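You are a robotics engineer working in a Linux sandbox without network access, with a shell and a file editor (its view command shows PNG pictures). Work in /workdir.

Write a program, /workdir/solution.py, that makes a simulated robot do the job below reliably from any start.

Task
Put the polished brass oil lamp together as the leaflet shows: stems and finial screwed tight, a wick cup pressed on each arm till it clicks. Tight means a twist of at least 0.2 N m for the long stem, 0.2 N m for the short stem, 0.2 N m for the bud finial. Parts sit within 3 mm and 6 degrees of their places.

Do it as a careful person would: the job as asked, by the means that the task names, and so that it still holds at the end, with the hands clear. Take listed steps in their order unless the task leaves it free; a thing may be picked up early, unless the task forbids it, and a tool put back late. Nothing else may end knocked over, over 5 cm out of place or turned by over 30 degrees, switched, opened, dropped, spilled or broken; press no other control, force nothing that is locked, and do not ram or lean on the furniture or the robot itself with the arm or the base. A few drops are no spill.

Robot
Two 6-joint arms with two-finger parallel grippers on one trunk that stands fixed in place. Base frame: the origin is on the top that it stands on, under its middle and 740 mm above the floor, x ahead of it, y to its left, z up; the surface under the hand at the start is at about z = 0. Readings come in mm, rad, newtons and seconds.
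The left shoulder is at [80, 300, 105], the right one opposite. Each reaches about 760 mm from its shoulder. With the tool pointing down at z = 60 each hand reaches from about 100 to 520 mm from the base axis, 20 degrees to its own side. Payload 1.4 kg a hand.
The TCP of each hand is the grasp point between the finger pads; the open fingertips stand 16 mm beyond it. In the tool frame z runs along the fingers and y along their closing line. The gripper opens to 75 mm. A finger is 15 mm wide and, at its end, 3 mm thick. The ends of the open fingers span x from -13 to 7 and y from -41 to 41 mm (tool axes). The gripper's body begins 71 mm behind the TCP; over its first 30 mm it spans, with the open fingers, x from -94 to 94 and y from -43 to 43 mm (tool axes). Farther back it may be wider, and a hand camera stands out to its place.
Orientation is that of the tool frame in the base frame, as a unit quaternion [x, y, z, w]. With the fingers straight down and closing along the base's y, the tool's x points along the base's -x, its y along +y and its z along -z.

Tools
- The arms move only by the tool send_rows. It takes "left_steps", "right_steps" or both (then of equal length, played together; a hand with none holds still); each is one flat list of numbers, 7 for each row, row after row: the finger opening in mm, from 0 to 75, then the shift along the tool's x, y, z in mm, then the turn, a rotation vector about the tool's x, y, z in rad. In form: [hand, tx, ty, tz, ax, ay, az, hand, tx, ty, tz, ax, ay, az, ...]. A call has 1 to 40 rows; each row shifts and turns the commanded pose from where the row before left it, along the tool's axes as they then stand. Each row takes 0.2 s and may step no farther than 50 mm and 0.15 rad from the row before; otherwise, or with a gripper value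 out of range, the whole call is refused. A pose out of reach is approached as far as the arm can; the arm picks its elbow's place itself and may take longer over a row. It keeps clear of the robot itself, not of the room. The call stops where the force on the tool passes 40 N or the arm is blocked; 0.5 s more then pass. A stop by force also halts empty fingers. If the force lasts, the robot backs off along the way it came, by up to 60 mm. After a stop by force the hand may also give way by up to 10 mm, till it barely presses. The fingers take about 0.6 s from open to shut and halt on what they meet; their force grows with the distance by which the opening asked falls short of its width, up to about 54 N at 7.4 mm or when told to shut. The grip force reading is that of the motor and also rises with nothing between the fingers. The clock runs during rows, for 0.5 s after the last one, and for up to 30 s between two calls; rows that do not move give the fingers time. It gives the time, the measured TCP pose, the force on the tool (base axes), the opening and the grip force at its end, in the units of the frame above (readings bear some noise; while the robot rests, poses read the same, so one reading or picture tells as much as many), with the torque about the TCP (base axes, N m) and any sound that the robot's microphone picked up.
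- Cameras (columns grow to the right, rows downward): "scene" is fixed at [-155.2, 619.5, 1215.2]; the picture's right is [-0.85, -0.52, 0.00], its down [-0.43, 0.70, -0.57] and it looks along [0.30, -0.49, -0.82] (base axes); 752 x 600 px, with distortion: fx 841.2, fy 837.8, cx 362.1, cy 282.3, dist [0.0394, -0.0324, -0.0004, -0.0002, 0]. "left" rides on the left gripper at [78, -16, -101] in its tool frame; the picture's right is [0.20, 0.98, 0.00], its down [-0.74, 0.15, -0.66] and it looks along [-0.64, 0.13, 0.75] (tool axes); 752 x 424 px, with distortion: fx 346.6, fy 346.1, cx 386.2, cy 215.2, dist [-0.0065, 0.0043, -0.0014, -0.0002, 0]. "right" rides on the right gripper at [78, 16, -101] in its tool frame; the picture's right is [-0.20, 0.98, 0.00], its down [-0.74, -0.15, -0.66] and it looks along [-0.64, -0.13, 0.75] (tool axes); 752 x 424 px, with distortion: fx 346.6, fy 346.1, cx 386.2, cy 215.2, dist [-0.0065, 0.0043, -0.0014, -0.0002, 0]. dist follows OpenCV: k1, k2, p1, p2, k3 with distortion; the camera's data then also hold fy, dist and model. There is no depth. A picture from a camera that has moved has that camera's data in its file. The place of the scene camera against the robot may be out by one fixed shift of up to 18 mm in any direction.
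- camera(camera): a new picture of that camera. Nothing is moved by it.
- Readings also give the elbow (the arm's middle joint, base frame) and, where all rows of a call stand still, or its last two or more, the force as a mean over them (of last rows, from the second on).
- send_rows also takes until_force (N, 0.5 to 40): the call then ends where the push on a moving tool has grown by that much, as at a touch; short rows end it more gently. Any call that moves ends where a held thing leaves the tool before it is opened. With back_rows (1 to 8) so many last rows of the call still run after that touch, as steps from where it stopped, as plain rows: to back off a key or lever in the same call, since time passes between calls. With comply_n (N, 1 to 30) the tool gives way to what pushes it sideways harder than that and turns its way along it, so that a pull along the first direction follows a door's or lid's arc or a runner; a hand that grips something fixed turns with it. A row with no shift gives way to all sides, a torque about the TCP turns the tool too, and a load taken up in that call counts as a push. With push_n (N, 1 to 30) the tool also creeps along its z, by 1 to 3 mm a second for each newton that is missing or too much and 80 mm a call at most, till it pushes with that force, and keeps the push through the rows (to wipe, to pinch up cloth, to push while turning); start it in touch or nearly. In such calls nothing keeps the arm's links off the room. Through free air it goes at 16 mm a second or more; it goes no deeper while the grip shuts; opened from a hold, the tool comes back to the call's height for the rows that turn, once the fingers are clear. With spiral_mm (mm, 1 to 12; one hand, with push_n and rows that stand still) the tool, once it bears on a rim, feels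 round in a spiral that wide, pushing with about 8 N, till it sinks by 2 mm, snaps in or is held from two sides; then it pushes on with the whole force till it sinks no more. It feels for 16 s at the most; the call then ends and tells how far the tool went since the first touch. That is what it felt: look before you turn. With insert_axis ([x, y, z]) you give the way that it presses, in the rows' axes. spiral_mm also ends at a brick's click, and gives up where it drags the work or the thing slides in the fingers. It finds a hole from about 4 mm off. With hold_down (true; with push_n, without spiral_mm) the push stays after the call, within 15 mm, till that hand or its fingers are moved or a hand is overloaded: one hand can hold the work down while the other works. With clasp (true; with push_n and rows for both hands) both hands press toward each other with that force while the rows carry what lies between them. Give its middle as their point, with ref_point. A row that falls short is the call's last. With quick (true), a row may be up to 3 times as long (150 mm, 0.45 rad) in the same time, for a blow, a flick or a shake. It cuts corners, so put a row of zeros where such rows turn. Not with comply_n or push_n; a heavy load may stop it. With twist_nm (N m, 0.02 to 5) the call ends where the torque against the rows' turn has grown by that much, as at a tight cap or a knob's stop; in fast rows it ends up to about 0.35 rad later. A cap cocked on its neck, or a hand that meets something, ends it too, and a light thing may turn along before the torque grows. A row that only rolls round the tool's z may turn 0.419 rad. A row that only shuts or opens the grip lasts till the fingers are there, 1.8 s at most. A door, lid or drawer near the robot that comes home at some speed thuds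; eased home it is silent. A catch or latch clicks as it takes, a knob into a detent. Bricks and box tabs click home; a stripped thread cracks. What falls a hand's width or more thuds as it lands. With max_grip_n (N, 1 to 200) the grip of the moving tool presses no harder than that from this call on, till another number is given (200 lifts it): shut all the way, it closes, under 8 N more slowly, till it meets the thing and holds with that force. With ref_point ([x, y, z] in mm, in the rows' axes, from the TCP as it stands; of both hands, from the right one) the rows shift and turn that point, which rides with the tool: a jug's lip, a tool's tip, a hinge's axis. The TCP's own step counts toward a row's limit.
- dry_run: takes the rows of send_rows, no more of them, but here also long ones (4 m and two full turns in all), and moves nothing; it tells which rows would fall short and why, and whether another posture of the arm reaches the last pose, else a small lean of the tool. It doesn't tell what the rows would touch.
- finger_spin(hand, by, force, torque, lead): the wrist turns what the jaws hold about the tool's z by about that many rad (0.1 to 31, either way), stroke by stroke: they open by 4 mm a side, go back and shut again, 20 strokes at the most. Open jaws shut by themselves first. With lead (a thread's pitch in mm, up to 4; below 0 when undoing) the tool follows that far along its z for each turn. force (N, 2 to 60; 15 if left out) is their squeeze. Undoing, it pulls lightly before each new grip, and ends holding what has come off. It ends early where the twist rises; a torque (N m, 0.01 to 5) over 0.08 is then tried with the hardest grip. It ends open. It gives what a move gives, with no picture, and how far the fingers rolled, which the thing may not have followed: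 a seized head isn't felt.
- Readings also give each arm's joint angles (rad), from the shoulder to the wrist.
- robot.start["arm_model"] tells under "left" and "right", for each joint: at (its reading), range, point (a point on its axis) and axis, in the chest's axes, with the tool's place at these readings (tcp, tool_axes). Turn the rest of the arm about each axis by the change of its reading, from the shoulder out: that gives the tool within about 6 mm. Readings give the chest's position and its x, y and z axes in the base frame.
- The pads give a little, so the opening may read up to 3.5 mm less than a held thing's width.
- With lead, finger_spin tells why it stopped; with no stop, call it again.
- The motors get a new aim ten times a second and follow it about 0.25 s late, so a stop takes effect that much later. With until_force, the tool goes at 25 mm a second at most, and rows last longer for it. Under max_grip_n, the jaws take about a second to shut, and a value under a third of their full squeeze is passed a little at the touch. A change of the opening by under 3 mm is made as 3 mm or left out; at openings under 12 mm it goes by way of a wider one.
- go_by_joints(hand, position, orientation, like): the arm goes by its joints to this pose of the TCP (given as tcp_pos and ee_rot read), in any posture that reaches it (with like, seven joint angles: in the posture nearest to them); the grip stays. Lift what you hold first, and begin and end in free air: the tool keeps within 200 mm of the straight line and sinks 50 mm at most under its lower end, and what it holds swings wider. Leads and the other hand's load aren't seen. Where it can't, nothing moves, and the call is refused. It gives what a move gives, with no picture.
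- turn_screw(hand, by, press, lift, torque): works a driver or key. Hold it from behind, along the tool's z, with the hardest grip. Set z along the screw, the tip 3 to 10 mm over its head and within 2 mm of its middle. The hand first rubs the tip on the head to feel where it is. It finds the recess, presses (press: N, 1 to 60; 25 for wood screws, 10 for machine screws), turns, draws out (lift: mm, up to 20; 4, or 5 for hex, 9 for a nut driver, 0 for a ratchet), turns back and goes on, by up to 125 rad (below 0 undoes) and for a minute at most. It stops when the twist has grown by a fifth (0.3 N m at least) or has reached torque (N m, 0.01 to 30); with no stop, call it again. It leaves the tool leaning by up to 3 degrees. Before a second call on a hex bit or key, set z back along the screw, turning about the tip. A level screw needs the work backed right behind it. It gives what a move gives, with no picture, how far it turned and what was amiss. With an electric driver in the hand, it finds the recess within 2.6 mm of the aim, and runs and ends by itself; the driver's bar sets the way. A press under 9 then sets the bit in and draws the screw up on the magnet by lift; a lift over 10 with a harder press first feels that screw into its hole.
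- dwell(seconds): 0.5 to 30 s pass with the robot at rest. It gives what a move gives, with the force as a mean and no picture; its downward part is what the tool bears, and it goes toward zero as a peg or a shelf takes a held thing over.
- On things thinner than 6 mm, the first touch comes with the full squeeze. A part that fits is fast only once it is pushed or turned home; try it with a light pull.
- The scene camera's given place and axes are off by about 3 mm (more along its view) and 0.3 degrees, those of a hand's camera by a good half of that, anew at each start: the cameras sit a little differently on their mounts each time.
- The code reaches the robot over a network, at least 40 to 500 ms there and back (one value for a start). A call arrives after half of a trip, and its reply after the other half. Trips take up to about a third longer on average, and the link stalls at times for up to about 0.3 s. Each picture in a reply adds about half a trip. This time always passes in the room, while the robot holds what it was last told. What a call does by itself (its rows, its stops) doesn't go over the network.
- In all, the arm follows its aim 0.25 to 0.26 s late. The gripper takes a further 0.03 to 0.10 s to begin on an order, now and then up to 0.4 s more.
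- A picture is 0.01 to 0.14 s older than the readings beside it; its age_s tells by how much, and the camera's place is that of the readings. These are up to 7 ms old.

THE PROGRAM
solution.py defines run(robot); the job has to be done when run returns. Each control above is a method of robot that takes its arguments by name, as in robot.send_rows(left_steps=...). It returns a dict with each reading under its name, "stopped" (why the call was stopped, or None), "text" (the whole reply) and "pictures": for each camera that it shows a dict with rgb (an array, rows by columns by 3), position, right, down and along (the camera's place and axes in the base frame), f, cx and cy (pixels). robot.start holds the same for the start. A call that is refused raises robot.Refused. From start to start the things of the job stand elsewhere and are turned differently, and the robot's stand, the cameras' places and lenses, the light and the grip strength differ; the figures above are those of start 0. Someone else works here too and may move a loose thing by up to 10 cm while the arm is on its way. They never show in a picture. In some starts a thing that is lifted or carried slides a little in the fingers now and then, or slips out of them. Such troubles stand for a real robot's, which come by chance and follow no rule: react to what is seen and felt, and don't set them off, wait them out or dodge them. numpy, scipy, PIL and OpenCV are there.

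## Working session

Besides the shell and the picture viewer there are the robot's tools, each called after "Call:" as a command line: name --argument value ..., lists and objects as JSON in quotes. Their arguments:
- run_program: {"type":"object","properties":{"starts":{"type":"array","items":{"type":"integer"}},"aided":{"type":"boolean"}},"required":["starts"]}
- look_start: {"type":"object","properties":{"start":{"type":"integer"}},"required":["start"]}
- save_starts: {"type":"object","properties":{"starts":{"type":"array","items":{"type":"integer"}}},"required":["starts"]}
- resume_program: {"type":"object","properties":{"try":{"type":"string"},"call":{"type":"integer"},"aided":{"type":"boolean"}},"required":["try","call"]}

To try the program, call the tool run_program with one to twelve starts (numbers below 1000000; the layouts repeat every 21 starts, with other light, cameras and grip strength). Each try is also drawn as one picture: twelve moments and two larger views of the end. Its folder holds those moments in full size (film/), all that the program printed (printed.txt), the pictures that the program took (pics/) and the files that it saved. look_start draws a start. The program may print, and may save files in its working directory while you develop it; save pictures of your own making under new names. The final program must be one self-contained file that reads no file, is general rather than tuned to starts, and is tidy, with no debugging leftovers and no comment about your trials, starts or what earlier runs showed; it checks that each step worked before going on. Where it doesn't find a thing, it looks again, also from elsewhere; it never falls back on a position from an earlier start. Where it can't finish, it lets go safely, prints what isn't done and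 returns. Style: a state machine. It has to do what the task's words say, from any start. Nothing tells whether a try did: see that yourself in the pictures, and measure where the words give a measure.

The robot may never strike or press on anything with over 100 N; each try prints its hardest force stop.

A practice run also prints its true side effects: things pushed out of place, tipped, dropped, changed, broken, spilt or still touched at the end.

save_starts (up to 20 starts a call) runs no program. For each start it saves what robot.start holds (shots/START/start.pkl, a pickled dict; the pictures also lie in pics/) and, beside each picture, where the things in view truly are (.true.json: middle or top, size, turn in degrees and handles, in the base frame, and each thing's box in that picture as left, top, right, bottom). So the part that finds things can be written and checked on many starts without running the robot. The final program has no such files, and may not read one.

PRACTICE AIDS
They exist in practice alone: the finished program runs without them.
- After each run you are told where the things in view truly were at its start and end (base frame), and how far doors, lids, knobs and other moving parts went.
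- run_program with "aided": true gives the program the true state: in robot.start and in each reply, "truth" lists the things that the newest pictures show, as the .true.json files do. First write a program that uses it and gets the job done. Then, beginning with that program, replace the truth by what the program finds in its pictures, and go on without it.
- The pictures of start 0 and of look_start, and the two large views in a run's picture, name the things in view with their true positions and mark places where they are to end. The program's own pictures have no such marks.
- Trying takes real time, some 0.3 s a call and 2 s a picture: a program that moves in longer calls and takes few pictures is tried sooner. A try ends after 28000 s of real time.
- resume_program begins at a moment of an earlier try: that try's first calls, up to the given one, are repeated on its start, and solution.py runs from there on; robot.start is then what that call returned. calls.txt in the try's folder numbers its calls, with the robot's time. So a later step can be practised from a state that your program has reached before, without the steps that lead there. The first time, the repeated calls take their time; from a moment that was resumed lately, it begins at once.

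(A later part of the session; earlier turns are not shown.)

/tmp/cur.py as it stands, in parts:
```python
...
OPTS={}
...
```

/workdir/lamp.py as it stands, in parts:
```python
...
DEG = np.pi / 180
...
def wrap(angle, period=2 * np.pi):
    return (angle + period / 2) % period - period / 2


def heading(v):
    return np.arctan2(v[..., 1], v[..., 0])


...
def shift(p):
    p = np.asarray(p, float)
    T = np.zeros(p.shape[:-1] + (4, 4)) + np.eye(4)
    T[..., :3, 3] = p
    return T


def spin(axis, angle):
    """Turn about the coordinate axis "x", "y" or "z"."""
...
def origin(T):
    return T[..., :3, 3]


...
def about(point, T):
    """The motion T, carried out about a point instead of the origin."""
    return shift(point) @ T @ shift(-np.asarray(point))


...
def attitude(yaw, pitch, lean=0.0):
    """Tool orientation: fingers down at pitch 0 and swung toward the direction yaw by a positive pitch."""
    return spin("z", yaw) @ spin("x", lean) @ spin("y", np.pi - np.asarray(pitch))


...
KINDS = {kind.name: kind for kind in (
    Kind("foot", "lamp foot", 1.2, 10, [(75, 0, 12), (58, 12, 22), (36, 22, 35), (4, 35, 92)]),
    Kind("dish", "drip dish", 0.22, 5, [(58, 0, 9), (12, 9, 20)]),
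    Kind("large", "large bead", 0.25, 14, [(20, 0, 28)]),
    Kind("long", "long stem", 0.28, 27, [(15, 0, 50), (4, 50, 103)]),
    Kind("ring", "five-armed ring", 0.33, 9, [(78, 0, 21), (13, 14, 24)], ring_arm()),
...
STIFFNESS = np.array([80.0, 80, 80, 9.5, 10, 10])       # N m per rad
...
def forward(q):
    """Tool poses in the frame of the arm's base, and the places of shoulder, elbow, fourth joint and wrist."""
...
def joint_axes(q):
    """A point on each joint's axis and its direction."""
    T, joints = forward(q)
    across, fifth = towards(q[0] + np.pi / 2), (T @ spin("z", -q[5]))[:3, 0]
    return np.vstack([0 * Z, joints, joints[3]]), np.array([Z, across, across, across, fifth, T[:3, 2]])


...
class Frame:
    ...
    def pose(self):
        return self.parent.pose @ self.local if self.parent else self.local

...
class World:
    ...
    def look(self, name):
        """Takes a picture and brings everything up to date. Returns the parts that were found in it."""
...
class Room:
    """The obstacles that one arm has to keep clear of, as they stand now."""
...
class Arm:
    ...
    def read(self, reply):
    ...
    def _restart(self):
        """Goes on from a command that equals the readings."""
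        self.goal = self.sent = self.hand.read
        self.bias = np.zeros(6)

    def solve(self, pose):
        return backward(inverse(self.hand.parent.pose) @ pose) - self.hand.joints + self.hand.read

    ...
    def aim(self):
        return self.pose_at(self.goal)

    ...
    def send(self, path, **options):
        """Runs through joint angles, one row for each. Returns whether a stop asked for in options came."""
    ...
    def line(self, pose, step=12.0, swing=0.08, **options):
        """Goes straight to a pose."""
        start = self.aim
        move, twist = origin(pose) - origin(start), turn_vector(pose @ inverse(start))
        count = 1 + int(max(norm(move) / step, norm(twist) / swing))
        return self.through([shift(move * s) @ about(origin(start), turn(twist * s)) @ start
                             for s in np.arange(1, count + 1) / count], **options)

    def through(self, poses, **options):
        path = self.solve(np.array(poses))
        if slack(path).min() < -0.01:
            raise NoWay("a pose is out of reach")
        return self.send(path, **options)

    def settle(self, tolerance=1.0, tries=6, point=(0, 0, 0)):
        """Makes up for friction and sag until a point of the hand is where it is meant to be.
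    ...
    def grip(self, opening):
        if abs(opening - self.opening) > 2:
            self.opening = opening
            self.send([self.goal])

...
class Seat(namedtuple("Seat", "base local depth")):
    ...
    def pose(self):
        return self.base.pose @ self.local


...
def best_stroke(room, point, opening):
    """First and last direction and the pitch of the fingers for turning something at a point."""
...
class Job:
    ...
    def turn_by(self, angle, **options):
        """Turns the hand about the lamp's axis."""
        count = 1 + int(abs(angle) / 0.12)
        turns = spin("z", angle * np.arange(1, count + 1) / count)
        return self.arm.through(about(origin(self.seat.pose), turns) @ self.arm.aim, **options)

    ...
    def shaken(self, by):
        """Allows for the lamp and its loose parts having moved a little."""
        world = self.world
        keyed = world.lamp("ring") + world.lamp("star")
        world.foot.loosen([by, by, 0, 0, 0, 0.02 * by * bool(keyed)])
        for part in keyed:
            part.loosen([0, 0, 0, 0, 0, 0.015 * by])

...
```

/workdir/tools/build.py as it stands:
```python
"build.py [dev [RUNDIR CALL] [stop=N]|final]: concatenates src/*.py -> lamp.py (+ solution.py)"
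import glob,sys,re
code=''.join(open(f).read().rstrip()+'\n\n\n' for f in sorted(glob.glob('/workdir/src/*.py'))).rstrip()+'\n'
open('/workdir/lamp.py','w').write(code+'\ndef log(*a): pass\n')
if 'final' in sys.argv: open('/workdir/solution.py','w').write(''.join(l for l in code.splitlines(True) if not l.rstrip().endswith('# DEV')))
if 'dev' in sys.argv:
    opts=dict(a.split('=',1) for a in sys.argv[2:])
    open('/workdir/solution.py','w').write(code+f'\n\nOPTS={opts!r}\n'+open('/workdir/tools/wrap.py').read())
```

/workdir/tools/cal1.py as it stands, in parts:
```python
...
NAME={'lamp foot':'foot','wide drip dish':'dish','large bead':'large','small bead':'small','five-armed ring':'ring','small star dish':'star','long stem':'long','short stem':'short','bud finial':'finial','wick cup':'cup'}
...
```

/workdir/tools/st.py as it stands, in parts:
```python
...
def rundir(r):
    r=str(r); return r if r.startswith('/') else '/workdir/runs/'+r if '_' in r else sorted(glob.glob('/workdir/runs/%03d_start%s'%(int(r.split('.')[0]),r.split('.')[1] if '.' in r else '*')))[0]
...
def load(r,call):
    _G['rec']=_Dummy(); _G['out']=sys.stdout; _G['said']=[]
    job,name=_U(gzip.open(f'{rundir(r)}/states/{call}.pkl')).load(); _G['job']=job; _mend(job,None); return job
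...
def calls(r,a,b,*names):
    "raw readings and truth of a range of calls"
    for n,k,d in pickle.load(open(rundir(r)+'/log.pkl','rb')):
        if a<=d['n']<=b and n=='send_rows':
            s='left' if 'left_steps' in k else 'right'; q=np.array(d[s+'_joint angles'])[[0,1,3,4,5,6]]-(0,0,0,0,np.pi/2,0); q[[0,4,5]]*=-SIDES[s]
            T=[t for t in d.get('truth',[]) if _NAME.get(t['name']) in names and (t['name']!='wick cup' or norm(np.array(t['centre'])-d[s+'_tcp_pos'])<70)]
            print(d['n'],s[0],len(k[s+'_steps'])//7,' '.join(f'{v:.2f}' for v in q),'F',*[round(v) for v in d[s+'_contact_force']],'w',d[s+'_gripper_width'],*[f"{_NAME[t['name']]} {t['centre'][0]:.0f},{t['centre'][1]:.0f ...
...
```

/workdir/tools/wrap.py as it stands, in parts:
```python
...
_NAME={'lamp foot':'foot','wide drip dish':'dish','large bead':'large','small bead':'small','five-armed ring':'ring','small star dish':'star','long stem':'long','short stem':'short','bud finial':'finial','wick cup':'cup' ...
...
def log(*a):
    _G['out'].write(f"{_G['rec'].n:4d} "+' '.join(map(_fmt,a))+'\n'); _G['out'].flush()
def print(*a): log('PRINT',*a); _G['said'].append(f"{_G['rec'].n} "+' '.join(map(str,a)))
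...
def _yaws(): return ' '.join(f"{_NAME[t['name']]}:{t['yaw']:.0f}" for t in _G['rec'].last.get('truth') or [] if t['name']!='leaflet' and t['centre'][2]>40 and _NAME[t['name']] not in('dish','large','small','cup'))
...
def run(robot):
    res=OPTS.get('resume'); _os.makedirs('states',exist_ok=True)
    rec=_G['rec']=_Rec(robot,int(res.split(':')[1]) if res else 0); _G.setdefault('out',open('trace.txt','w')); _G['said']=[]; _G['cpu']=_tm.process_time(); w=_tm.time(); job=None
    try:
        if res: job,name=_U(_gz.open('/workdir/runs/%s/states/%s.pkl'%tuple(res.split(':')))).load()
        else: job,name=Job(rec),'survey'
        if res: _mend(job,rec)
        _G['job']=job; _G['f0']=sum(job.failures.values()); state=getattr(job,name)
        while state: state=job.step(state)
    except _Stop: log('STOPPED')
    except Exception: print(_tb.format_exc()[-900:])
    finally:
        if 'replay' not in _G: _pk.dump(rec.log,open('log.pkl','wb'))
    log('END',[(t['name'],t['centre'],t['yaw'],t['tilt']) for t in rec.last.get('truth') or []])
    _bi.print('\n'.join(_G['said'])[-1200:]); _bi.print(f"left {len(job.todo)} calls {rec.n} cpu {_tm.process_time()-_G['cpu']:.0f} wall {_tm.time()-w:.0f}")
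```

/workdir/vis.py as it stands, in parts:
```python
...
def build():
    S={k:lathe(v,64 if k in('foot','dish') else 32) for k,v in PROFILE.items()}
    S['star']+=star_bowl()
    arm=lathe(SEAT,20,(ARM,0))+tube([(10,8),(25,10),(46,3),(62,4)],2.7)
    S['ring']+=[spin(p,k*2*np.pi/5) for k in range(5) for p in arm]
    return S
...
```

```bash
cd /workdir
tools/tr 26.0 897 1400 | grep -v "STATE\|indirect\|put down" | grep "grasp\|PRINT\|[+-]cup\|leads" | cut -c1-110 | head -50; tools/py <<'E'
for a,b in ((786,794),(803,808),(893,897),(1122,1127)): calls('26.0',a,b,'cup')
print(KINDS['cup'].rests)
E
```

```text
 897 grasp cup [303.7 -388.3 10.7] right 5 0.13 False lean 0.00
 900 look r n=2 leads=1 | cup 0.93/1.0 err [4.7 0.7 -0.3] tilt 0/0
 902 look r n=2 leads=1 | cup 0.97/1.0 err [4.7 0.7 -0.3] tilt 0/0
 904 look r n=2 leads=1 | cup 0.99/1.0 err [4.7 0.7 -0.2] tilt 0/0
 908 look r n=2 leads=1 | cup 0.99/0.7 err [3.6 1.4 0.9] tilt 1/0
 910 look r n=2 leads=1 | cup 0.97/0.7 err [4.9 1.5 0.5] tilt 1/1
 915 look r n=2 leads=1 | cup 0.98/1.0 err [4.5 1.1 -0.4] tilt 0/0
 915 grasp cup [266.5 -424.9 10.6] right 5 0.16 False lean -0.00
 917 look r n=1 leads=1 | cup 0.97/1.0 err [4.6 1.1 -0.3] tilt 0/0
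 919 look r n=1 leads=1 | cup 0.96/1.0 err [4.6 1.2 -0.3] tilt 0/0
 921 look r n=1 leads=1 | cup 0.98/1.0 err [4.6 1.2 -0.2] tilt 0/0
 925 look r n=2 leads=1 | cup 0.97/0.7 err [4.4 1.4 -0.5] tilt 1/0
 927 look r n=2 leads=1 | cup 0.96/0.7 err [4.6 2.3 0.9] tilt 1/1
 932 look r n=2 leads=1 | cup 0.97/1.0 err [4.2 1.2 -0.4] tilt 0/0
 932 grasp cup [267.2 -426.8 10.6] right 5 0.16 False lean 0.00
 934 look r n=1 leads=1 | cup 0.92/1.0 err [4.3 1.1 -0.3] tilt 0/0
 936 look r n=1 leads=1 | cup 0.96/1.0 err [4.2 1.2 -0.3] tilt 0/0
 938 look r n=1 leads=1 | cup 0.97/1.0 err [4.2 1.2 -0.2] tilt 0/0
 942 look r n=2 leads=1 | cup 0.96/0.7 err [4.5 2.2 -0.5] tilt 1/1
 944 look r n=2 leads=1 | cup 0.95/0.7 err [4.2 1.6 -0. ] tilt 1/1
 949 look r n=2 leads=1 | cup 0.96/1.0 err [4.9 2. -0.4] tilt 0/0
 949 grasp cup [241.9 -476. 10.6] right 5 0.14 False lean 0.00
 950 look r n=2 leads=1 | cup 0.95/1.0 err [4.9 2.1 -0.3] tilt 0/0
 952 look r n=2 leads=1 | cup 0.95/1.0 err [4.9 2.1 -0.3] tilt 0/0
 955 look r n=2 leads=1 | cup 1.00/1.0 err [5. 2.2 -0.3] tilt 0/0
 959 look r n=2 leads=1 | cup 0.99/0.7 err [4.9 1.9 -0.6] tilt 1/0
 960 look r n=2 leads=1 | cup 0.99/0.7 err [4.9 1.8 -0.7] tilt 1/0
 965 look r n=2 leads=1 | cup 0.97/1.0 err [4.1 1.6 -0.4] tilt 0/0
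 965 grasp cup [242.1 -476.4 10.6] right 5 0.14 False lean 0.00
 966 look r n=2 leads=1 | cup 0.96/1.0 err [4.1 1.6 -0.3] tilt 0/0
 968 look r n=2 leads=1 | cup 0.97/1.0 err [4.2 1.6 -0.3] tilt 0/0
 971 look r n=2 leads=1 | cup 0.97/1.0 err [4.3 1.6 -0.2] tilt 0/0
 976 look r n=2 leads=1 | cup 0.95/0.7 err [4.4 1.7 -0.4] tilt 0/0
 977 look r n=2 leads=1 | cup 0.95/0.7 err [4.4 1.8 -0.3] tilt 1/0
 982 look r n=2 leads=1 | cup 0.96/1.0 err [5.1 2.2 -0.4] tilt 0/0
 982 grasp cup [241.1 -474.8 10.6] right 5 0.14 False lean -0.00
 983 look r n=2 leads=1 | cup 0.94/1.0 err [5.1 2.2 -0.3] tilt 0/0
 985 look r n=2 leads=1 | cup 0.97/1.0 err [5.1 2.2 -0.3] tilt 0/0
 988 look r n=2 leads=1 | cup 0.98/1.0 err [5.1 2.2 -0.3] tilt 0/0
 992 look r n=2 leads=1 | cup 0.97/0.7 err [4.8 2.1 -0.7] tilt 0/1
 993 look r n=2 +cup -cup leads=1 | cup 0.97/0.7 err [3.8 3.2 -2.6] tilt 0/1
 998 look r n=2 leads=1 | cup 0.97/1.0 err [3.3 3. -0.4] tilt 0/0
 998 grasp cup [240.3 -474. 10.6] right 5 0.14 False lean 0.00
 999 look r n=2 leads=1 | cup 0.96/1.0 err [3.1 3.1 -0.4] tilt 0/0
1001 look r n=2 leads=1 | cup 0.96/1.0 err [3.2 3.1 -0.3] tilt 0/0
1005 look r n=2 leads=1 | cup 0.99/1.0 err [3.3 3. -0.3] tilt 0/0
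1009 look r n=2 leads=1 | cup 0.92/0.7 err [3.2 2.3 -0.4] tilt 0/0
1010 look r n=2 leads=1 | cup 0.94/0.7 err [3.1 3.3 -0.6] tilt 1/0
1015 look r n=2 leads=1 | cup 0.97/1.0 err [3.7 3. -0.4] tilt 0/0
1015 grasp cup [366.7 -468.2 10.5] right 25 0.08 False lean -0.00
786 r 1 0.56 -0.09 2.31 0.81 0.05 0.66 F 0 0 -1 w 56.8 cup 237,-175,0 y-57 t0
787 r 1 0.56 -0.09 2.32 0.81 0.05 0.66 F 0 1 0 w 35.1 cup 236,-175,0 y-57 t0
788 r 4 0.56 -0.14 2.20 0.98 0.05 0.66 F -2 -2 -2 w 35.1 cup 235,-175,40 y-57 t0
790 r 4 0.53 -0.15 2.20 1.00 0.05 0.88 F 1 0 2 w 35.1 cup 236,-174,40 y-71 t1
792 r 8 0.52 -0.11 2.31 0.85 0.05 0.87 F 0 2 1 w 0.0 cup 191,-168,-13 y176 t61
793 r 1 0.52 -0.11 2.31 0.85 0.05 0.87 F 0 0 1 w 0.0 cup 188,-171,-11 y162 t58
794 r 1 0.52 -0.11 2.31 0.85 0.05 0.87 F 0 0 1 w 57.8 cup 188,-171,-11 y162 t58
804 r 1 0.37 0.40 1.77 0.48 -0.01 -0.07 F 0 -1 1 w 57.8 cup 461,-150,0 y-17 t0
805 r 1 0.37 0.40 1.77 0.48 -0.01 -0.07 F 0 1 0 w 35.1 cup 461,-150,0 y-17 t0
806 r 4 0.36 0.34 1.70 0.62 -0.01 -0.07 F 0 1 -1 w 0.0 cup 461,-181,-10 y117 t61
807 r 1 0.36 0.34 1.70 0.62 -0.01 -0.07 F 0 0 -1 w 0.0
808 r 1 0.37 0.34 1.70 0.62 -0.01 -0.07 F 0 0 0 w 57.8
893 r 1 0.20 0.08 2.16 0.78 0.02 0.13 F 2 0 1 w 56.8 cup 311,-248,0 y-56 t0
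894 r 1 0.20 0.08 2.16 0.78 0.02 0.13 F 0 0 0 w 34.8 cup 311,-247,0 y-56 t0
895 r 4 0.20 0.02 2.05 0.95 0.02 0.13 F 0 0 -1 w 0.0 cup 339,-251,-11 y-155 t58
896 r 1 0.20 0.02 2.05 0.95 0.01 0.13 F -1 0 0 w 0.0 cup 339,-251,-11 y-155 t58
897 r 1 0.20 0.02 2.05 0.95 0.01 0.13 F 0 1 0 w 57.4 cup 339,-251,-11 y-155 t58
1123 r 1 -0.41 0.22 2.01 0.42 0.00 -0.07 F 2 0 0 w 57.0 cup 410,-451,0 y110 t0
1124 r 1 -0.41 0.23 2.01 0.42 0.01 -0.07 F -1 0 -1 w 35.1 cup 410,-451,0 y110 t1
1125 r 4 -0.41 0.14 1.94 0.58 0.01 -0.07 F 0 0 0 w 0.0 cup 416,-439,-11 y121 t58
1126 r 1 -0.41 0.14 1.94 0.58 0.01 -0.07 F 0 0 1 w 0.0 cup 416,-439,-11 y121 t58
1127 r 1 -0.41 0.14 1.94 0.58 0.01 -0.07 F 0 1 1 w 56.8 cup 416,-439,-11 y121 t58
[Rest(tilt=np.float64(0.0), height=np.float64(-0.0)), Rest(tilt=np.float64(1.1395115153789352), height=np.float64(10.356095151144157)), Rest(tilt=np.float64(3.141592653589793), height=np.float64(21.2))]
```

```bash
cd /workdir && tools/e <<'E'
sub('/workdir/tools/wrap.py',"""state=getattr(job,name)
        while""","""state=getattr(job,name)
        if 'exp' in OPTS: exec(open(f"/workdir/exp/{OPTS['exp']}.py").read(),globals()); state=experiment(job,rec)
        while""")
E
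mkdir -p exp; cat > exp/twist.py <<'E'
def experiment(job,rec):
    arm=job.arm; part=job.part; part.local=shift(-6.8*Z)@part.local
    for a in job.arms: a.read(rec.start)
    arm.read(rec.go_by_joints(hand=arm.side, position=list(arm.reply[arm.side + "_tcp_pos"]), orientation=list(arm.reply[arm.side + "_ee_rot"]), like=list(arm.reply[arm.side + "_joint angles"]))); arm._restart()
    tool=lambda yaw: shift(origin(part.pose) + 9 * Z) @ attitude(yaw, 55*DEG)
    def note(tag):
        t=(arm.sent-arm.hand.read)*STIFFNESS; piv,ax=joint_axes(arm.hand.read); J=np.c_[np.cross(ax,origin(forward(arm.hand.read)[0])-piv)/1000,ax]; w=np.linalg.solve(J,t)
        log(tag,'aim',heading(arm.aim[:3,2])/DEG,'hand',heading(arm.hand.pose[:3,2])/DEG,'T',arm.torque*100,'F',arm.force,'est',w[5]*100,arm.reply[arm.side+'_gripper_force'],_yaws())
    def regrip(yaw):
        arm.grip(48); arm.bias=np.zeros(6); arm.line(tool(heading(arm.hand.pose[:3,2]))); job.turn_by(wrap(yaw*DEG-heading(arm.aim[:3,2]))); job.world.look(arm.side); arm.line(tool(yaw*DEG)); arm.settle(1.0); arm.grip(0)
    regrip(100); job.turn_by(-50*DEG); note('pre')
    regrip(110); note('start')
    for i in range(34):
        job.turn_by(-3*DEG); note(i)
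    arm.send([arm.goal]*15); note('wait')
    regrip(40); note('open')
    for i in range(14):
        job.turn_by(4*DEG); note('undo')
    arm.grip(48); note('end')
E
python tools/build.py dev resume=026_start0:530 exp=twist; sed -n '673,676p' runs/026_start0/calls.txt | cut -c1-100
```

```text
673 1245.7 s send_rows
674 1246.2 s camera
675 1247.6 s send_rows
676 1252.2 s send_rows
```

Call:
resume_program --try "026_start0" --call 675 --aided true

```text
start 0: the program ran to its end; ended at 1337 s after 70 calls; force stops 0; side effects: none; picture: runs/027_start0/film.png
truly, at the start (base frame, mm): lamp foot middle [322.0, 39.0, 46.0], turned -5.0 degrees; wide drip dish middle [280.0, 282.0, 10.0], turned -4.0 degrees; large bead middle [391.0, 246.0, 14.0], turned 72.0 degrees; five-armed ring middle [468.0, -250.0, 12.0], turned -15.0 degrees; small bead middle [521.0, 40.0, 10.0], turned 86.0 degrees; small star dish middle [494.0, 138.0, 11.0], turned 105.0 degrees; long stem middle [86.0, 106.0, 14.0], turned -46.0 degrees; short stem middle [291.0, -87.0, 13.0], turned -163.0 degrees; bud finial middle [456.0, -431.0, 13.0], turned -61.0 degrees; wick cup middle [321.0, -250.0, 11.0], turned 125.0 degrees; wick cup middle [146.0, -51.0, 11.0], turned 23.0 degrees; wick cup middle [225.0, -223.0, 11.0], turned -63.0 degrees; wick cup middle [366.0, -472.0, 11.0], turned 112.0 degrees; wick cup middle [299.0, -389.0, 11.0], turned 164.0 degrees; leaflet middle [689.0, -51.0, 133.0], turned -88.0 degrees
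truly, at the end (base frame, mm): lamp foot middle [272.0, 38.0, 46.0], turned -21.0 degrees; wide drip dish middle [273.0, 38.0, 44.0], turned -98.0 degrees; large bead middle [273.0, 39.0, 68.0], turned -52.0 degrees; five-armed ring middle [268.0, 34.0, 144.0], turned -41.0 degrees; small bead middle [273.0, 39.0, 166.0], turned 61.0 degrees; small star dish middle [273.0, 39.0, 225.0], turned 123.0 degrees; long stem middle [272.0, 38.0, 133.0], turned 126.0 degrees; short stem middle [273.0, 38.0, 210.0], turned 119.0 degrees; bud finial middle [273.0, 38.0, 263.0], turned -123.0 degrees; wick cup middle [321.0, -250.0, 11.0], turned 125.0 degrees; wick cup middle [146.0, -51.0, 11.0], turned 23.0 degrees; wick cup middle [225.0, -223.0, 11.0], turned -63.0 degrees; wick cup middle [366.0, -472.0, 11.0], turned 112.0 degrees; wick cup middle [299.0, -389.0, 11.0], turned 164.0 degrees; leaflet middle [689.0, -51.0, 133.0], turned -88.0 degrees

left 6 calls 600 cpu 1 wall 216
```

```bash
cd /workdir; tools/tr 27.0 0 1400 | grep aim | sed 's/ring:[-0-9]* //; s/star:[-0-9]* //' | cut -c5-140
```

```text
 pre aim 50.02 hand 50.93 T [-6. 12. 4.] F [1.1 0.1 1.4] est -27.21 54.20 foot:-21 long:137 short:117 finial:-89
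 start aim 110.00 hand 109.65 T [8. -8. -5.] F [-3.5 -0.1 -0.4] est 102.14 54.20 foot:-21 long:137 short:117 finial:-89
 0 aim 107.00 hand 107.18 T [-9. -3. 5.] F [1.2 1.1 2.2] est 27.09 54.30 foot:-21 long:137 short:117 finial:-92
 1 aim 104.01 hand 104.51 T [-9. 9. 10.] F [3.3 2.8 3.6] est 39.38 54.10 foot:-21 long:137 short:117 finial:-95
 2 aim 101.01 hand 101.10 T [-13. 10. 3.] F [1.8 2. 3.6] est 56.35 54.10 foot:-21 long:137 short:117 finial:-98
 3 aim 98.01 hand 98.71 T [5. -21. 8.] F [0.9 0.7 1.2] est -65.86 54.20 foot:-21 long:137 short:117 finial:-100
 4 aim 95.01 hand 95.64 T [3. -18. 10.] F [1.5 0.3 2.8] est -53.46 53.70 foot:-21 long:137 short:117 finial:-104
 5 aim 92.01 hand 92.59 T [11. -17. 11.] F [-2.9 -1.1 -3.5] est -13.16 54.20 foot:-21 long:137 short:117 finial:-106
 6 aim 89.01 hand 90.13 T [3. -9. 11.] F [1. -0.2 1. ] est -74.03 53.50 foot:-21 long:137 short:117 finial:-109
 7 aim 86.01 hand 86.89 T [-3. -6. 11.] F [1.4 2.6 1. ] est -63.00 53.70 foot:-21 long:137 short:116 finial:-110
 8 aim 83.01 hand 83.77 T [-9. 1. 21.] F [2.1 1.1 2.6] est -20.60 53.90 foot:-21 long:137 short:116 finial:-113
 9 aim 80.01 hand 81.01 T [-10. 1. 7.] F [0.9 1.7 3. ] est -81.82 53.80 foot:-21 long:137 short:115 finial:-116
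 10 aim 77.01 hand 78.28 T [-2. -11. 8.] F [1.3 0.3 0.2] est -83.63 53.70 foot:-21 long:137 short:113 finial:-118
 11 aim 74.01 hand 75.24 T [-9. -4. 22.] F [2.4 2. 2.4] est -74.62 53.90 foot:-21 long:137 short:112 finial:-120
 12 aim 71.01 hand 72.13 T [0. 1. 19.] F [2.8 1.6 2.1] est -59.25 54.30 foot:-21 long:136 short:112 finial:-120
 13 aim 68.01 hand 68.69 T [-2. -3. 9.] F [1.6 1.9 1.1] est -35.44 54.30 foot:-21 long:136 short:112 finial:-120
 14 aim 65.02 hand 65.83 T [-5. -3. 15.] F [1.1 1.5 0.1] est -43.79 53.90 foot:-21 long:136 short:112 finial:-120
 15 aim 62.04 hand 63.02 T [-2. -2. 12.] F [0.7 2. -0.3] est -55.43 53.80 foot:-21 long:136 short:112 finial:-120
 16 aim 59.06 hand 59.84 T [-5. -5. 16.] F [1.4 1.7 0. ] est -40.80 53.80 foot:-21 long:136 short:112 finial:-121
 17 aim 56.07 hand 57.28 T [-7. 0. 15.] F [2.6 2. 0.9] est -63.69 53.50 foot:-21 long:136 short:110 finial:-123
 18 aim 53.09 hand 54.11 T [-12. -4. 19.] F [1.9 1.2 0.4] est -56.08 54.30 foot:-21 long:136 short:108 finial:-126
 19 aim 50.11 hand 50.88 T [-11. 20. 38.] F [4.1 2.5 2.5] est -49.10 53.80 foot:-21 long:136 short:107 finial:-128
 20 aim 47.12 hand 48.15 T [-6. -5. 20.] F [1.1 -0.5 -2. ] est -59.98 53.90 foot:-21 long:135 short:105 finial:-131
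 21 aim 44.12 hand 45.24 T [-5. -3. 26.] F [0.9 -0.4 -2. ] est -69.09 53.70 foot:-21 long:134 short:103 finial:-133
 22 aim 41.12 hand 42.45 T [-5. 0. 21.] F [1.8 0.1 -2.3] est -105.63 54.60 foot:-21 long:133 short:101 finial:-136
 23 aim 38.12 hand 39.37 T [-6. -1. 21.] F [1.7 0. -2.4] est -79.86 54.30 foot:-21 long:132 short:99 finial:-138
 24 aim 35.13 hand 36.69 T [-10. 0. 21.] F [2.2 -0.3 -1.7] est -116.33 54.10 foot:-21 long:131 short:98 finial:-141
 25 aim 32.12 hand 33.41 T [-7. 4. 23.] F [1.7 -1. -2.2] est -107.77 53.90 foot:-21 long:130 short:96 finial:-144
 26 aim 29.12 hand 30.52 T [28. 13. 59.] F [1.9 -5.2 -3.4] est -119.25 54.40 foot:-21 long:129 short:94 finial:-146
 27 aim 26.12 hand 27.33 T [21. 19. 58.] F [2.8 -3.3 -2.7] est -129.97 53.80 foot:-21 long:128 short:92 finial:-148
 28 aim 23.12 hand 24.48 T [-5. 10. 27.] F [2.8 -0.2 -0.7] est -134.05 53.80 foot:-21 long:128 short:90 finial:-151
 29 aim 20.12 hand 21.23 T [-9. 4. 29.] F [1.8 -1.9 -1.7] est -148.55 54.10 foot:-21 long:127 short:89 finial:-153
 30 aim 17.12 hand 18.30 T [-10. 3. 25.] F [2.5 -2.5 -2.3] est -205.94 54.10 foot:-21 long:126 short:88 finial:-154
 31 aim 14.12 hand 15.14 T [26. 7. 65.] F [3.6 -4.2 -3.3] est -164.94 54.10 foot:-21 long:126 short:87 finial:-156
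 32 aim 11.12 hand 11.82 T [8. 12. 32.] F [1.9 -3.9 -3.6] est -189.36 54.10 foot:-21 long:126 short:86 finial:-157
 33 aim 8.12 hand 8.16 T [3. 5. 26.] F [2.3 -3.2 0.6] est -56.55 53.80 foot:-21 long:125 short:86 finial:-157
 wait aim 8.12 hand 8.16 T [-11. 9. 6.] F [0.8 -0.6 0.4] est -56.55 54.10 foot:-21 long:125 short:86 finial:-157
 open aim 40.00 hand 40.44 T [4. 6. 3.] F [0.4 0.4 -0.4] est -13.01 54.20 foot:-21 long:125 short:86 finial:-157
 undo aim 43.98 hand 43.23 T [-12. 4. -17.] F [1.1 2.6 2.6] est 51.02 54.00 foot:-21 long:126 short:86 finial:-157
 undo aim 47.96 hand 47.32 T [6. 6. -2.] F [0.8 2.3 -0.2] est 41.00 54.10 foot:-21 long:126 short:86 finial:-157
 undo aim 51.94 hand 51.86 T [-12. -2. -7.] F [0.8 2.3 1.8] est 26.13 54.10 foot:-21 long:126 short:86 finial:-157
 undo aim 55.90 hand 55.84 T [-1. 4. -9.] F [0.4 2.4 0.2] est 17.64 54.20 foot:-21 long:126 short:86 finial:-156
 undo aim 59.87 hand 59.35 T [-3. -13. -39.] F [-2.5 0.9 -0.9] est 36.33 53.70 foot:-21 long:126 short:86 finial:-156
 undo aim 63.85 hand 62.95 T [-8. -2. -26.] F [-0.6 3.2 0. ] est 67.82 53.70 foot:-21 long:126 short:87 finial:-156
 undo aim 67.83 hand 66.75 T [10. -12. -19.] F [-3.1 -1.6 -0.3] est 76.03 54.40 foot:-21 long:126 short:90 finial:-152
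 undo aim 71.81 hand 71.48 T [1. 3. -17.] F [-0.9 0.7 0.9] est 45.98 53.80 foot:-21 long:126 short:95 finial:-147
 undo aim 75.81 hand 75.59 T [-4. -9. -13.] F [-1.4 1.3 0.5] est 46.42 53.50 foot:-21 long:126 short:99 finial:-143
 undo aim 79.81 hand 79.73 T [-1. -5. -11.] F [-2.3 0.7 -0.4] est 52.48 53.80 foot:-21 long:126 short:103 finial:-139
 undo aim 83.81 hand 84.30 T [6. -1. -6.] F [0. 1.1 0.3] est 26.34 54.30 foot:-21 long:126 short:107 finial:-135
 undo aim 87.81 hand 87.69 T [7. -4. -1.] F [-1.4 1.4 -0.5] est 87.86 53.70 foot:-21 long:126 short:111 finial:-131
 undo aim 91.81 hand 92.34 T [1. -1. -5.] F [0.3 1.4 -0.3] est 44.29 54.30 foot:-21 long:126 short:116 finial:-127
 undo aim 95.81 hand 96.04 T [-6. -16. -20.] F [-2.3 1.5 0.2] est 68.32 54.00 foot:-21 long:126 short:119 finial:-123
 end aim 95.81 hand 96.02 T [-1. 2. -1.] F [-0.9 -0.2 -1.2] est 41.53 0.00 foot:-21 long:126 short:119 finial:-123
```

```bash
cd /workdir
cat > exp/twist2.py <<'E'
def experiment(job,rec):
    arm=job.arm; part=job.part; part.local=shift(-3*Z)@part.local
    for a in job.arms: a.read(rec.start)
    arm.read(rec.go_by_joints(hand=arm.side, position=list(arm.reply[arm.side + "_tcp_pos"]), orientation=list(arm.reply[arm.side + "_ee_rot"]), like=list(arm.reply[arm.side + "_joint angles"]))); arm._restart()
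    tool=lambda yaw: shift(origin(part.pose) + 9 * Z) @ attitude(yaw, 55*DEG)
    first,last,_=best_stroke(Room(arm,[part],alone=True),origin(part.pose)+10*Z,50)
    def note(*tag): log(*tag,'aim',heading(arm.aim[:3,2])/DEG,'hand',heading(arm.hand.pose[:3,2])/DEG,'T',arm.torque*100,_yaws())
    def regrip(yaw):
        arm.grip(50); arm.bias=np.zeros(6); arm.line(tool(heading(arm.hand.pose[:3,2]))); job.turn_by(wrap(yaw-heading(arm.aim[:3,2]))); job.shaken(2); job.world.look(arm.side); arm.line(tool(yaw)); arm.settle(1.0); arm.grip(0)
    def slow(t,step=0.03):
        angle=wrap(last-heading(arm.aim[:3,2])); count=1+int(abs(angle)/step)
        return arm.through(about(origin(job.seat.pose),spin("z",angle*np.arange(1,count+1)/count))@arm.aim,twist_nm=t)
    for t in (0.06,0.06,0.1,0.1,0.15,0.2,0.25,0.3,0.35,0.4,0.45,0.5,0.6,0.7):
        regrip(first); s=slow(t,0.054); note(t,s)
    arm.grip(50)
E
python tools/build.py dev resume=025_start0:150 exp=twist2; tools/tr 25.0 205 216
```

```text
 205 look l n=5 | long 0.95/0.6 err [2.2 0.1 -0.7] tilt 0/0
 208 stroke False 119.32 [-5. -9. 6.] [-0.1 0.3 0.2] [0.2 0.2 -1. ] foot:-19 long:-11
 210 look l n=8 | long 0.94/0.6 err [2.2 -0. -0.1] tilt 0/0
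 213 look l n=5 | long 0.95/0.6 err [2.2 0.1 -0.1] tilt 0/0
```

Call:
resume_program --try "025_start0" --call 213 --aided true

```text
start 0: the program ran to its end; ended at 620 s after 116 calls; force stops 0; side effects: lp stem is still touched; picture: runs/028_start0/film.png
truly, at the start (base frame, mm): lamp foot middle [322.0, 39.0, 46.0], turned -5.0 degrees; wide drip dish middle [280.0, 282.0, 10.0], turned -4.0 degrees; large bead middle [391.0, 246.0, 14.0], turned 72.0 degrees; five-armed ring middle [468.0, -250.0, 12.0], turned -15.0 degrees; small bead middle [521.0, 40.0, 10.0], turned 86.0 degrees; small star dish middle [494.0, 138.0, 11.0], turned 105.0 degrees; long stem middle [86.0, 106.0, 14.0], turned -46.0 degrees; short stem middle [291.0, -87.0, 13.0], turned -163.0 degrees; bud finial middle [456.0, -431.0, 13.0], turned -61.0 degrees; wick cup middle [321.0, -250.0, 11.0], turned 125.0 degrees; wick cup middle [146.0, -51.0, 11.0], turned 23.0 degrees; wick cup middle [225.0, -223.0, 11.0], turned -63.0 degrees; wick cup middle [366.0, -472.0, 11.0], turned 112.0 degrees; wick cup middle [299.0, -389.0, 11.0], turned 164.0 degrees; leaflet middle [689.0, -51.0, 133.0], turned -88.0 degrees
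truly, at the end (base frame, mm): lamp foot middle [286.0, 45.0, 46.0], turned -45.0 degrees; wide drip dish middle [285.0, 45.0, 44.0], turned -122.0 degrees; large bead middle [285.0, 46.0, 68.0], turned -55.0 degrees; five-armed ring middle [468.0, -250.0, 12.0], turned -15.0 degrees; small bead middle [521.0, 40.0, 10.0], turned 86.0 degrees; small star dish middle [494.0, 138.0, 11.0], turned 105.0 degrees; long stem middle [286.0, 45.0, 133.0], turned 107.0 degrees; short stem middle [291.0, -87.0, 13.0], turned -163.0 degrees; bud finial middle [456.0, -431.0, 13.0], turned -61.0 degrees; wick cup middle [321.0, -250.0, 11.0], turned 125.0 degrees; wick cup middle [146.0, -51.0, 11.0], turned 23.0 degrees; wick cup middle [225.0, -223.0, 11.0], turned -63.0 degrees; wick cup middle [366.0, -472.0, 11.0], turned 112.0 degrees; wick cup middle [299.0, -389.0, 11.0], turned 164.0 degrees; leaflet middle [689.0, -51.0, 133.0], turned -88.0 degrees

left 11 calls 266 cpu 4 wall 269
```

```bash
cd /workdir && tools/tr 28.0 0 1400 | grep "aim\|crack" | cut -c5-140
```

```text
 0.06 False aim -109.61 hand -109.25 T [9. 7. 0.] foot:-19 long:-132
 0.06 True aim -63.22 hand -63.22 T [-1. -16. -8.] foot:-19 long:152
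 0.10 True aim 9.95 hand 9.95 T [4. -9. 0.] foot:-19 long:153
 0.10 True aim 9.68 hand 9.68 T [-4. -7. -2.] foot:-19 long:153
 0.15 True aim 6.98 hand 6.98 T [-3. -2. -7.] foot:-19 long:150
 0.20 True aim 5.49 hand 5.49 T [-6. -11. 3.] foot:-19 long:148
 0.25 True aim 4.53 hand 4.53 T [-10. -7. -4.] foot:-19 long:148
 0.30 True aim 1.23 hand 1.23 T [3. -2. 0.] foot:-19 long:145
 0.35 True aim -1.21 hand -1.21 T [-8. -1. -5.] foot:-19 long:143
 0.40 True aim -2.72 hand -2.72 T [-8. -3. -12.] foot:-19 long:142
 0.45 True aim -5.26 hand -5.26 T [6. -3. 8.] foot:-19 long:140
 0.50 True aim -7.56 hand -7.56 T [-10. -2. -20.] foot:-19 long:138
 0.60 True aim -12.04 hand -12.04 T [4. -2. 7.] foot:-19 long:135
 0.70 False aim -109.75 hand -106.92 T [-83. 29. 14.] foot:-45 long:107
```

```bash
cd /workdir && tools/py <<'E'
def show(r,a,b,*names):
    out=[]
    for n,k,d in pickle.load(open(rundir(r)+'/log.pkl','rb')):
        if a<=d['n']<=b and n=='send_rows':
            s='left' if 'left_steps' in k else 'right'; T={_NAME.get(t['name']):t['yaw'] for t in d['truth']}
            z=Rotation.from_quat(d[s+'_ee_rot']).as_matrix()[:,2]
            out.append(f"{d['n']} t{d['t']} n{len(k[s+'_steps'])//7} {k.get('twist_nm','')} h{heading(z)/DEG:.1f} w{d[s+'_gripper_width']} Tz{d[s+'_wrist_torque'][2]} "+' '.join(f"{T.get(x)}" for x in names)+' '+(d['stopped'] or '')[11:17])
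    print('\n'.join(out))
show('28.0',222,260,'foot','long'); print(); show('25.0',224,238,'foot','long')
E
```

```text
223 t550.0 n1  h12.9 w50.4 Tz0.0 -19.0 143.0 
224 t551.2 n1  h12.4 w50.4 Tz0.03 -19.0 143.0 
225 t552.3 n1  h12.4 w50.4 Tz-0.01 -19.0 143.0 
226 t553.4 n1  h12.6 w50.4 Tz-0.01 -19.0 143.0 
227 t554.7 n1  h12.4 w29.3 Tz-0.03 -19.0 143.0 
228 t557.3 n39 0.4 h-0.7 w28.3 Tz-0.12 -19.0 142.0 row 5 
229 t558.6 n1  h-0.7 w50.4 Tz-0.01 -19.0 142.0 
230 t559.6 n1  h-0.1 w50.4 Tz0.03 -19.0 142.0 
231 t561.0 n2  h12.8 w50.4 Tz-0.01 -19.0 142.0 
233 t563.0 n1  h12.9 w50.4 Tz-0.03 -19.0 142.0 
234 t564.0 n1  h12.5 w50.4 Tz0.0 -19.0 142.0 
235 t565.1 n1  h12.3 w50.4 Tz0.03 -19.0 142.0 
236 t566.2 n1  h12.0 w50.4 Tz0.01 -19.0 142.0 
237 t567.3 n1  h12.4 w50.4 Tz-0.02 -19.0 142.0 
238 t568.4 n1  h12.4 w50.4 Tz0.03 -19.0 142.0 
239 t569.7 n1  h12.4 w29.3 Tz-0.1 -19.0 142.0 
240 t572.5 n39 0.45 h-3.3 w28.3 Tz0.08 -19.0 140.0 row 6 
241 t573.8 n1  h-3.2 w50.4 Tz0.0 -19.0 140.0 
242 t574.9 n1  h-2.6 w50.4 Tz-0.02 -19.0 140.0 
243 t576.4 n3  h12.5 w50.4 Tz-0.04 -19.0 140.0 
245 t578.4 n1  h12.8 w50.4 Tz-0.03 -19.0 140.0 
246 t580.1 n1  h12.5 w29.4 Tz0.0 -19.0 140.0 
247 t583.1 n39 0.5 h-5.8 w28.3 Tz-0.2 -19.0 138.0 row 7 
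248 t584.4 n1  h-5.6 w50.4 Tz-0.01 -19.0 138.0 
249 t585.5 n1  h-5.3 w50.4 Tz-0.01 -19.0 138.0 
250 t586.9 n3  h12.5 w50.4 Tz-0.03 -19.0 138.0 
252 t588.7 n1  h12.4 w50.4 Tz-0.03 -19.0 138.0 
253 t589.8 n1  h12.4 w50.4 Tz-0.01 -19.0 138.0 
254 t590.9 n1  h12.3 w50.4 Tz-0.02 -19.0 138.0 
255 t592.0 n1  h12.7 w50.4 Tz0.05 -19.0 138.0 
256 t593.3 n1  h12.5 w29.4 Tz0.03 -19.0 138.0 
257 t596.8 n39 0.6 h-10.2 w28.3 Tz0.07 -19.0 135.0 row 9 
258 t598.1 n1  h-10.4 w50.4 Tz0.01 -19.0 135.0 
259 t599.2 n1  h-9.6 w50.4 Tz0.01 -19.0 135.0 
260 t600.9 n4  h12.7 w50.4 Tz-0.03 -19.0 135.0 

224 t451.6 n1  h12.4 w50.4 Tz0.0 -19.0 -132.0 
225 t453.4 n1  h12.8 w28.5 Tz0.02 -19.0 -132.0 
226 t456.9 n18 0.3 h-69.0 w28.3 Tz-0.17 -21.0 149.0 row 14
227 t458.2 n1  h-69.0 w50.4 Tz-0.04 -21.0 149.0 
229 t460.1 n1  h-69.0 w50.4 Tz-0.01 -21.0 149.0 
230 t463.4 n12  h12.2 w50.4 Tz0.0 -21.0 149.0 
232 t465.2 n1  h12.2 w50.4 Tz0.02 -21.0 149.0 
233 t466.5 n1  h12.4 w28.7 Tz-0.1 -21.0 149.0 
234 t467.8 n18 0.3 h6.2 w28.3 Tz-0.1 -21.0 148.0 row 3 
235 t469.4 n1  h6.2 w50.4 Tz0.02 -21.0 148.0 
237 t471.4 n1  h6.8 w50.4 Tz0.06 -21.0 148.0 
238 t473.8 n8  h-49.8 w50.4 Tz0.02 -21.0 148.0 
```

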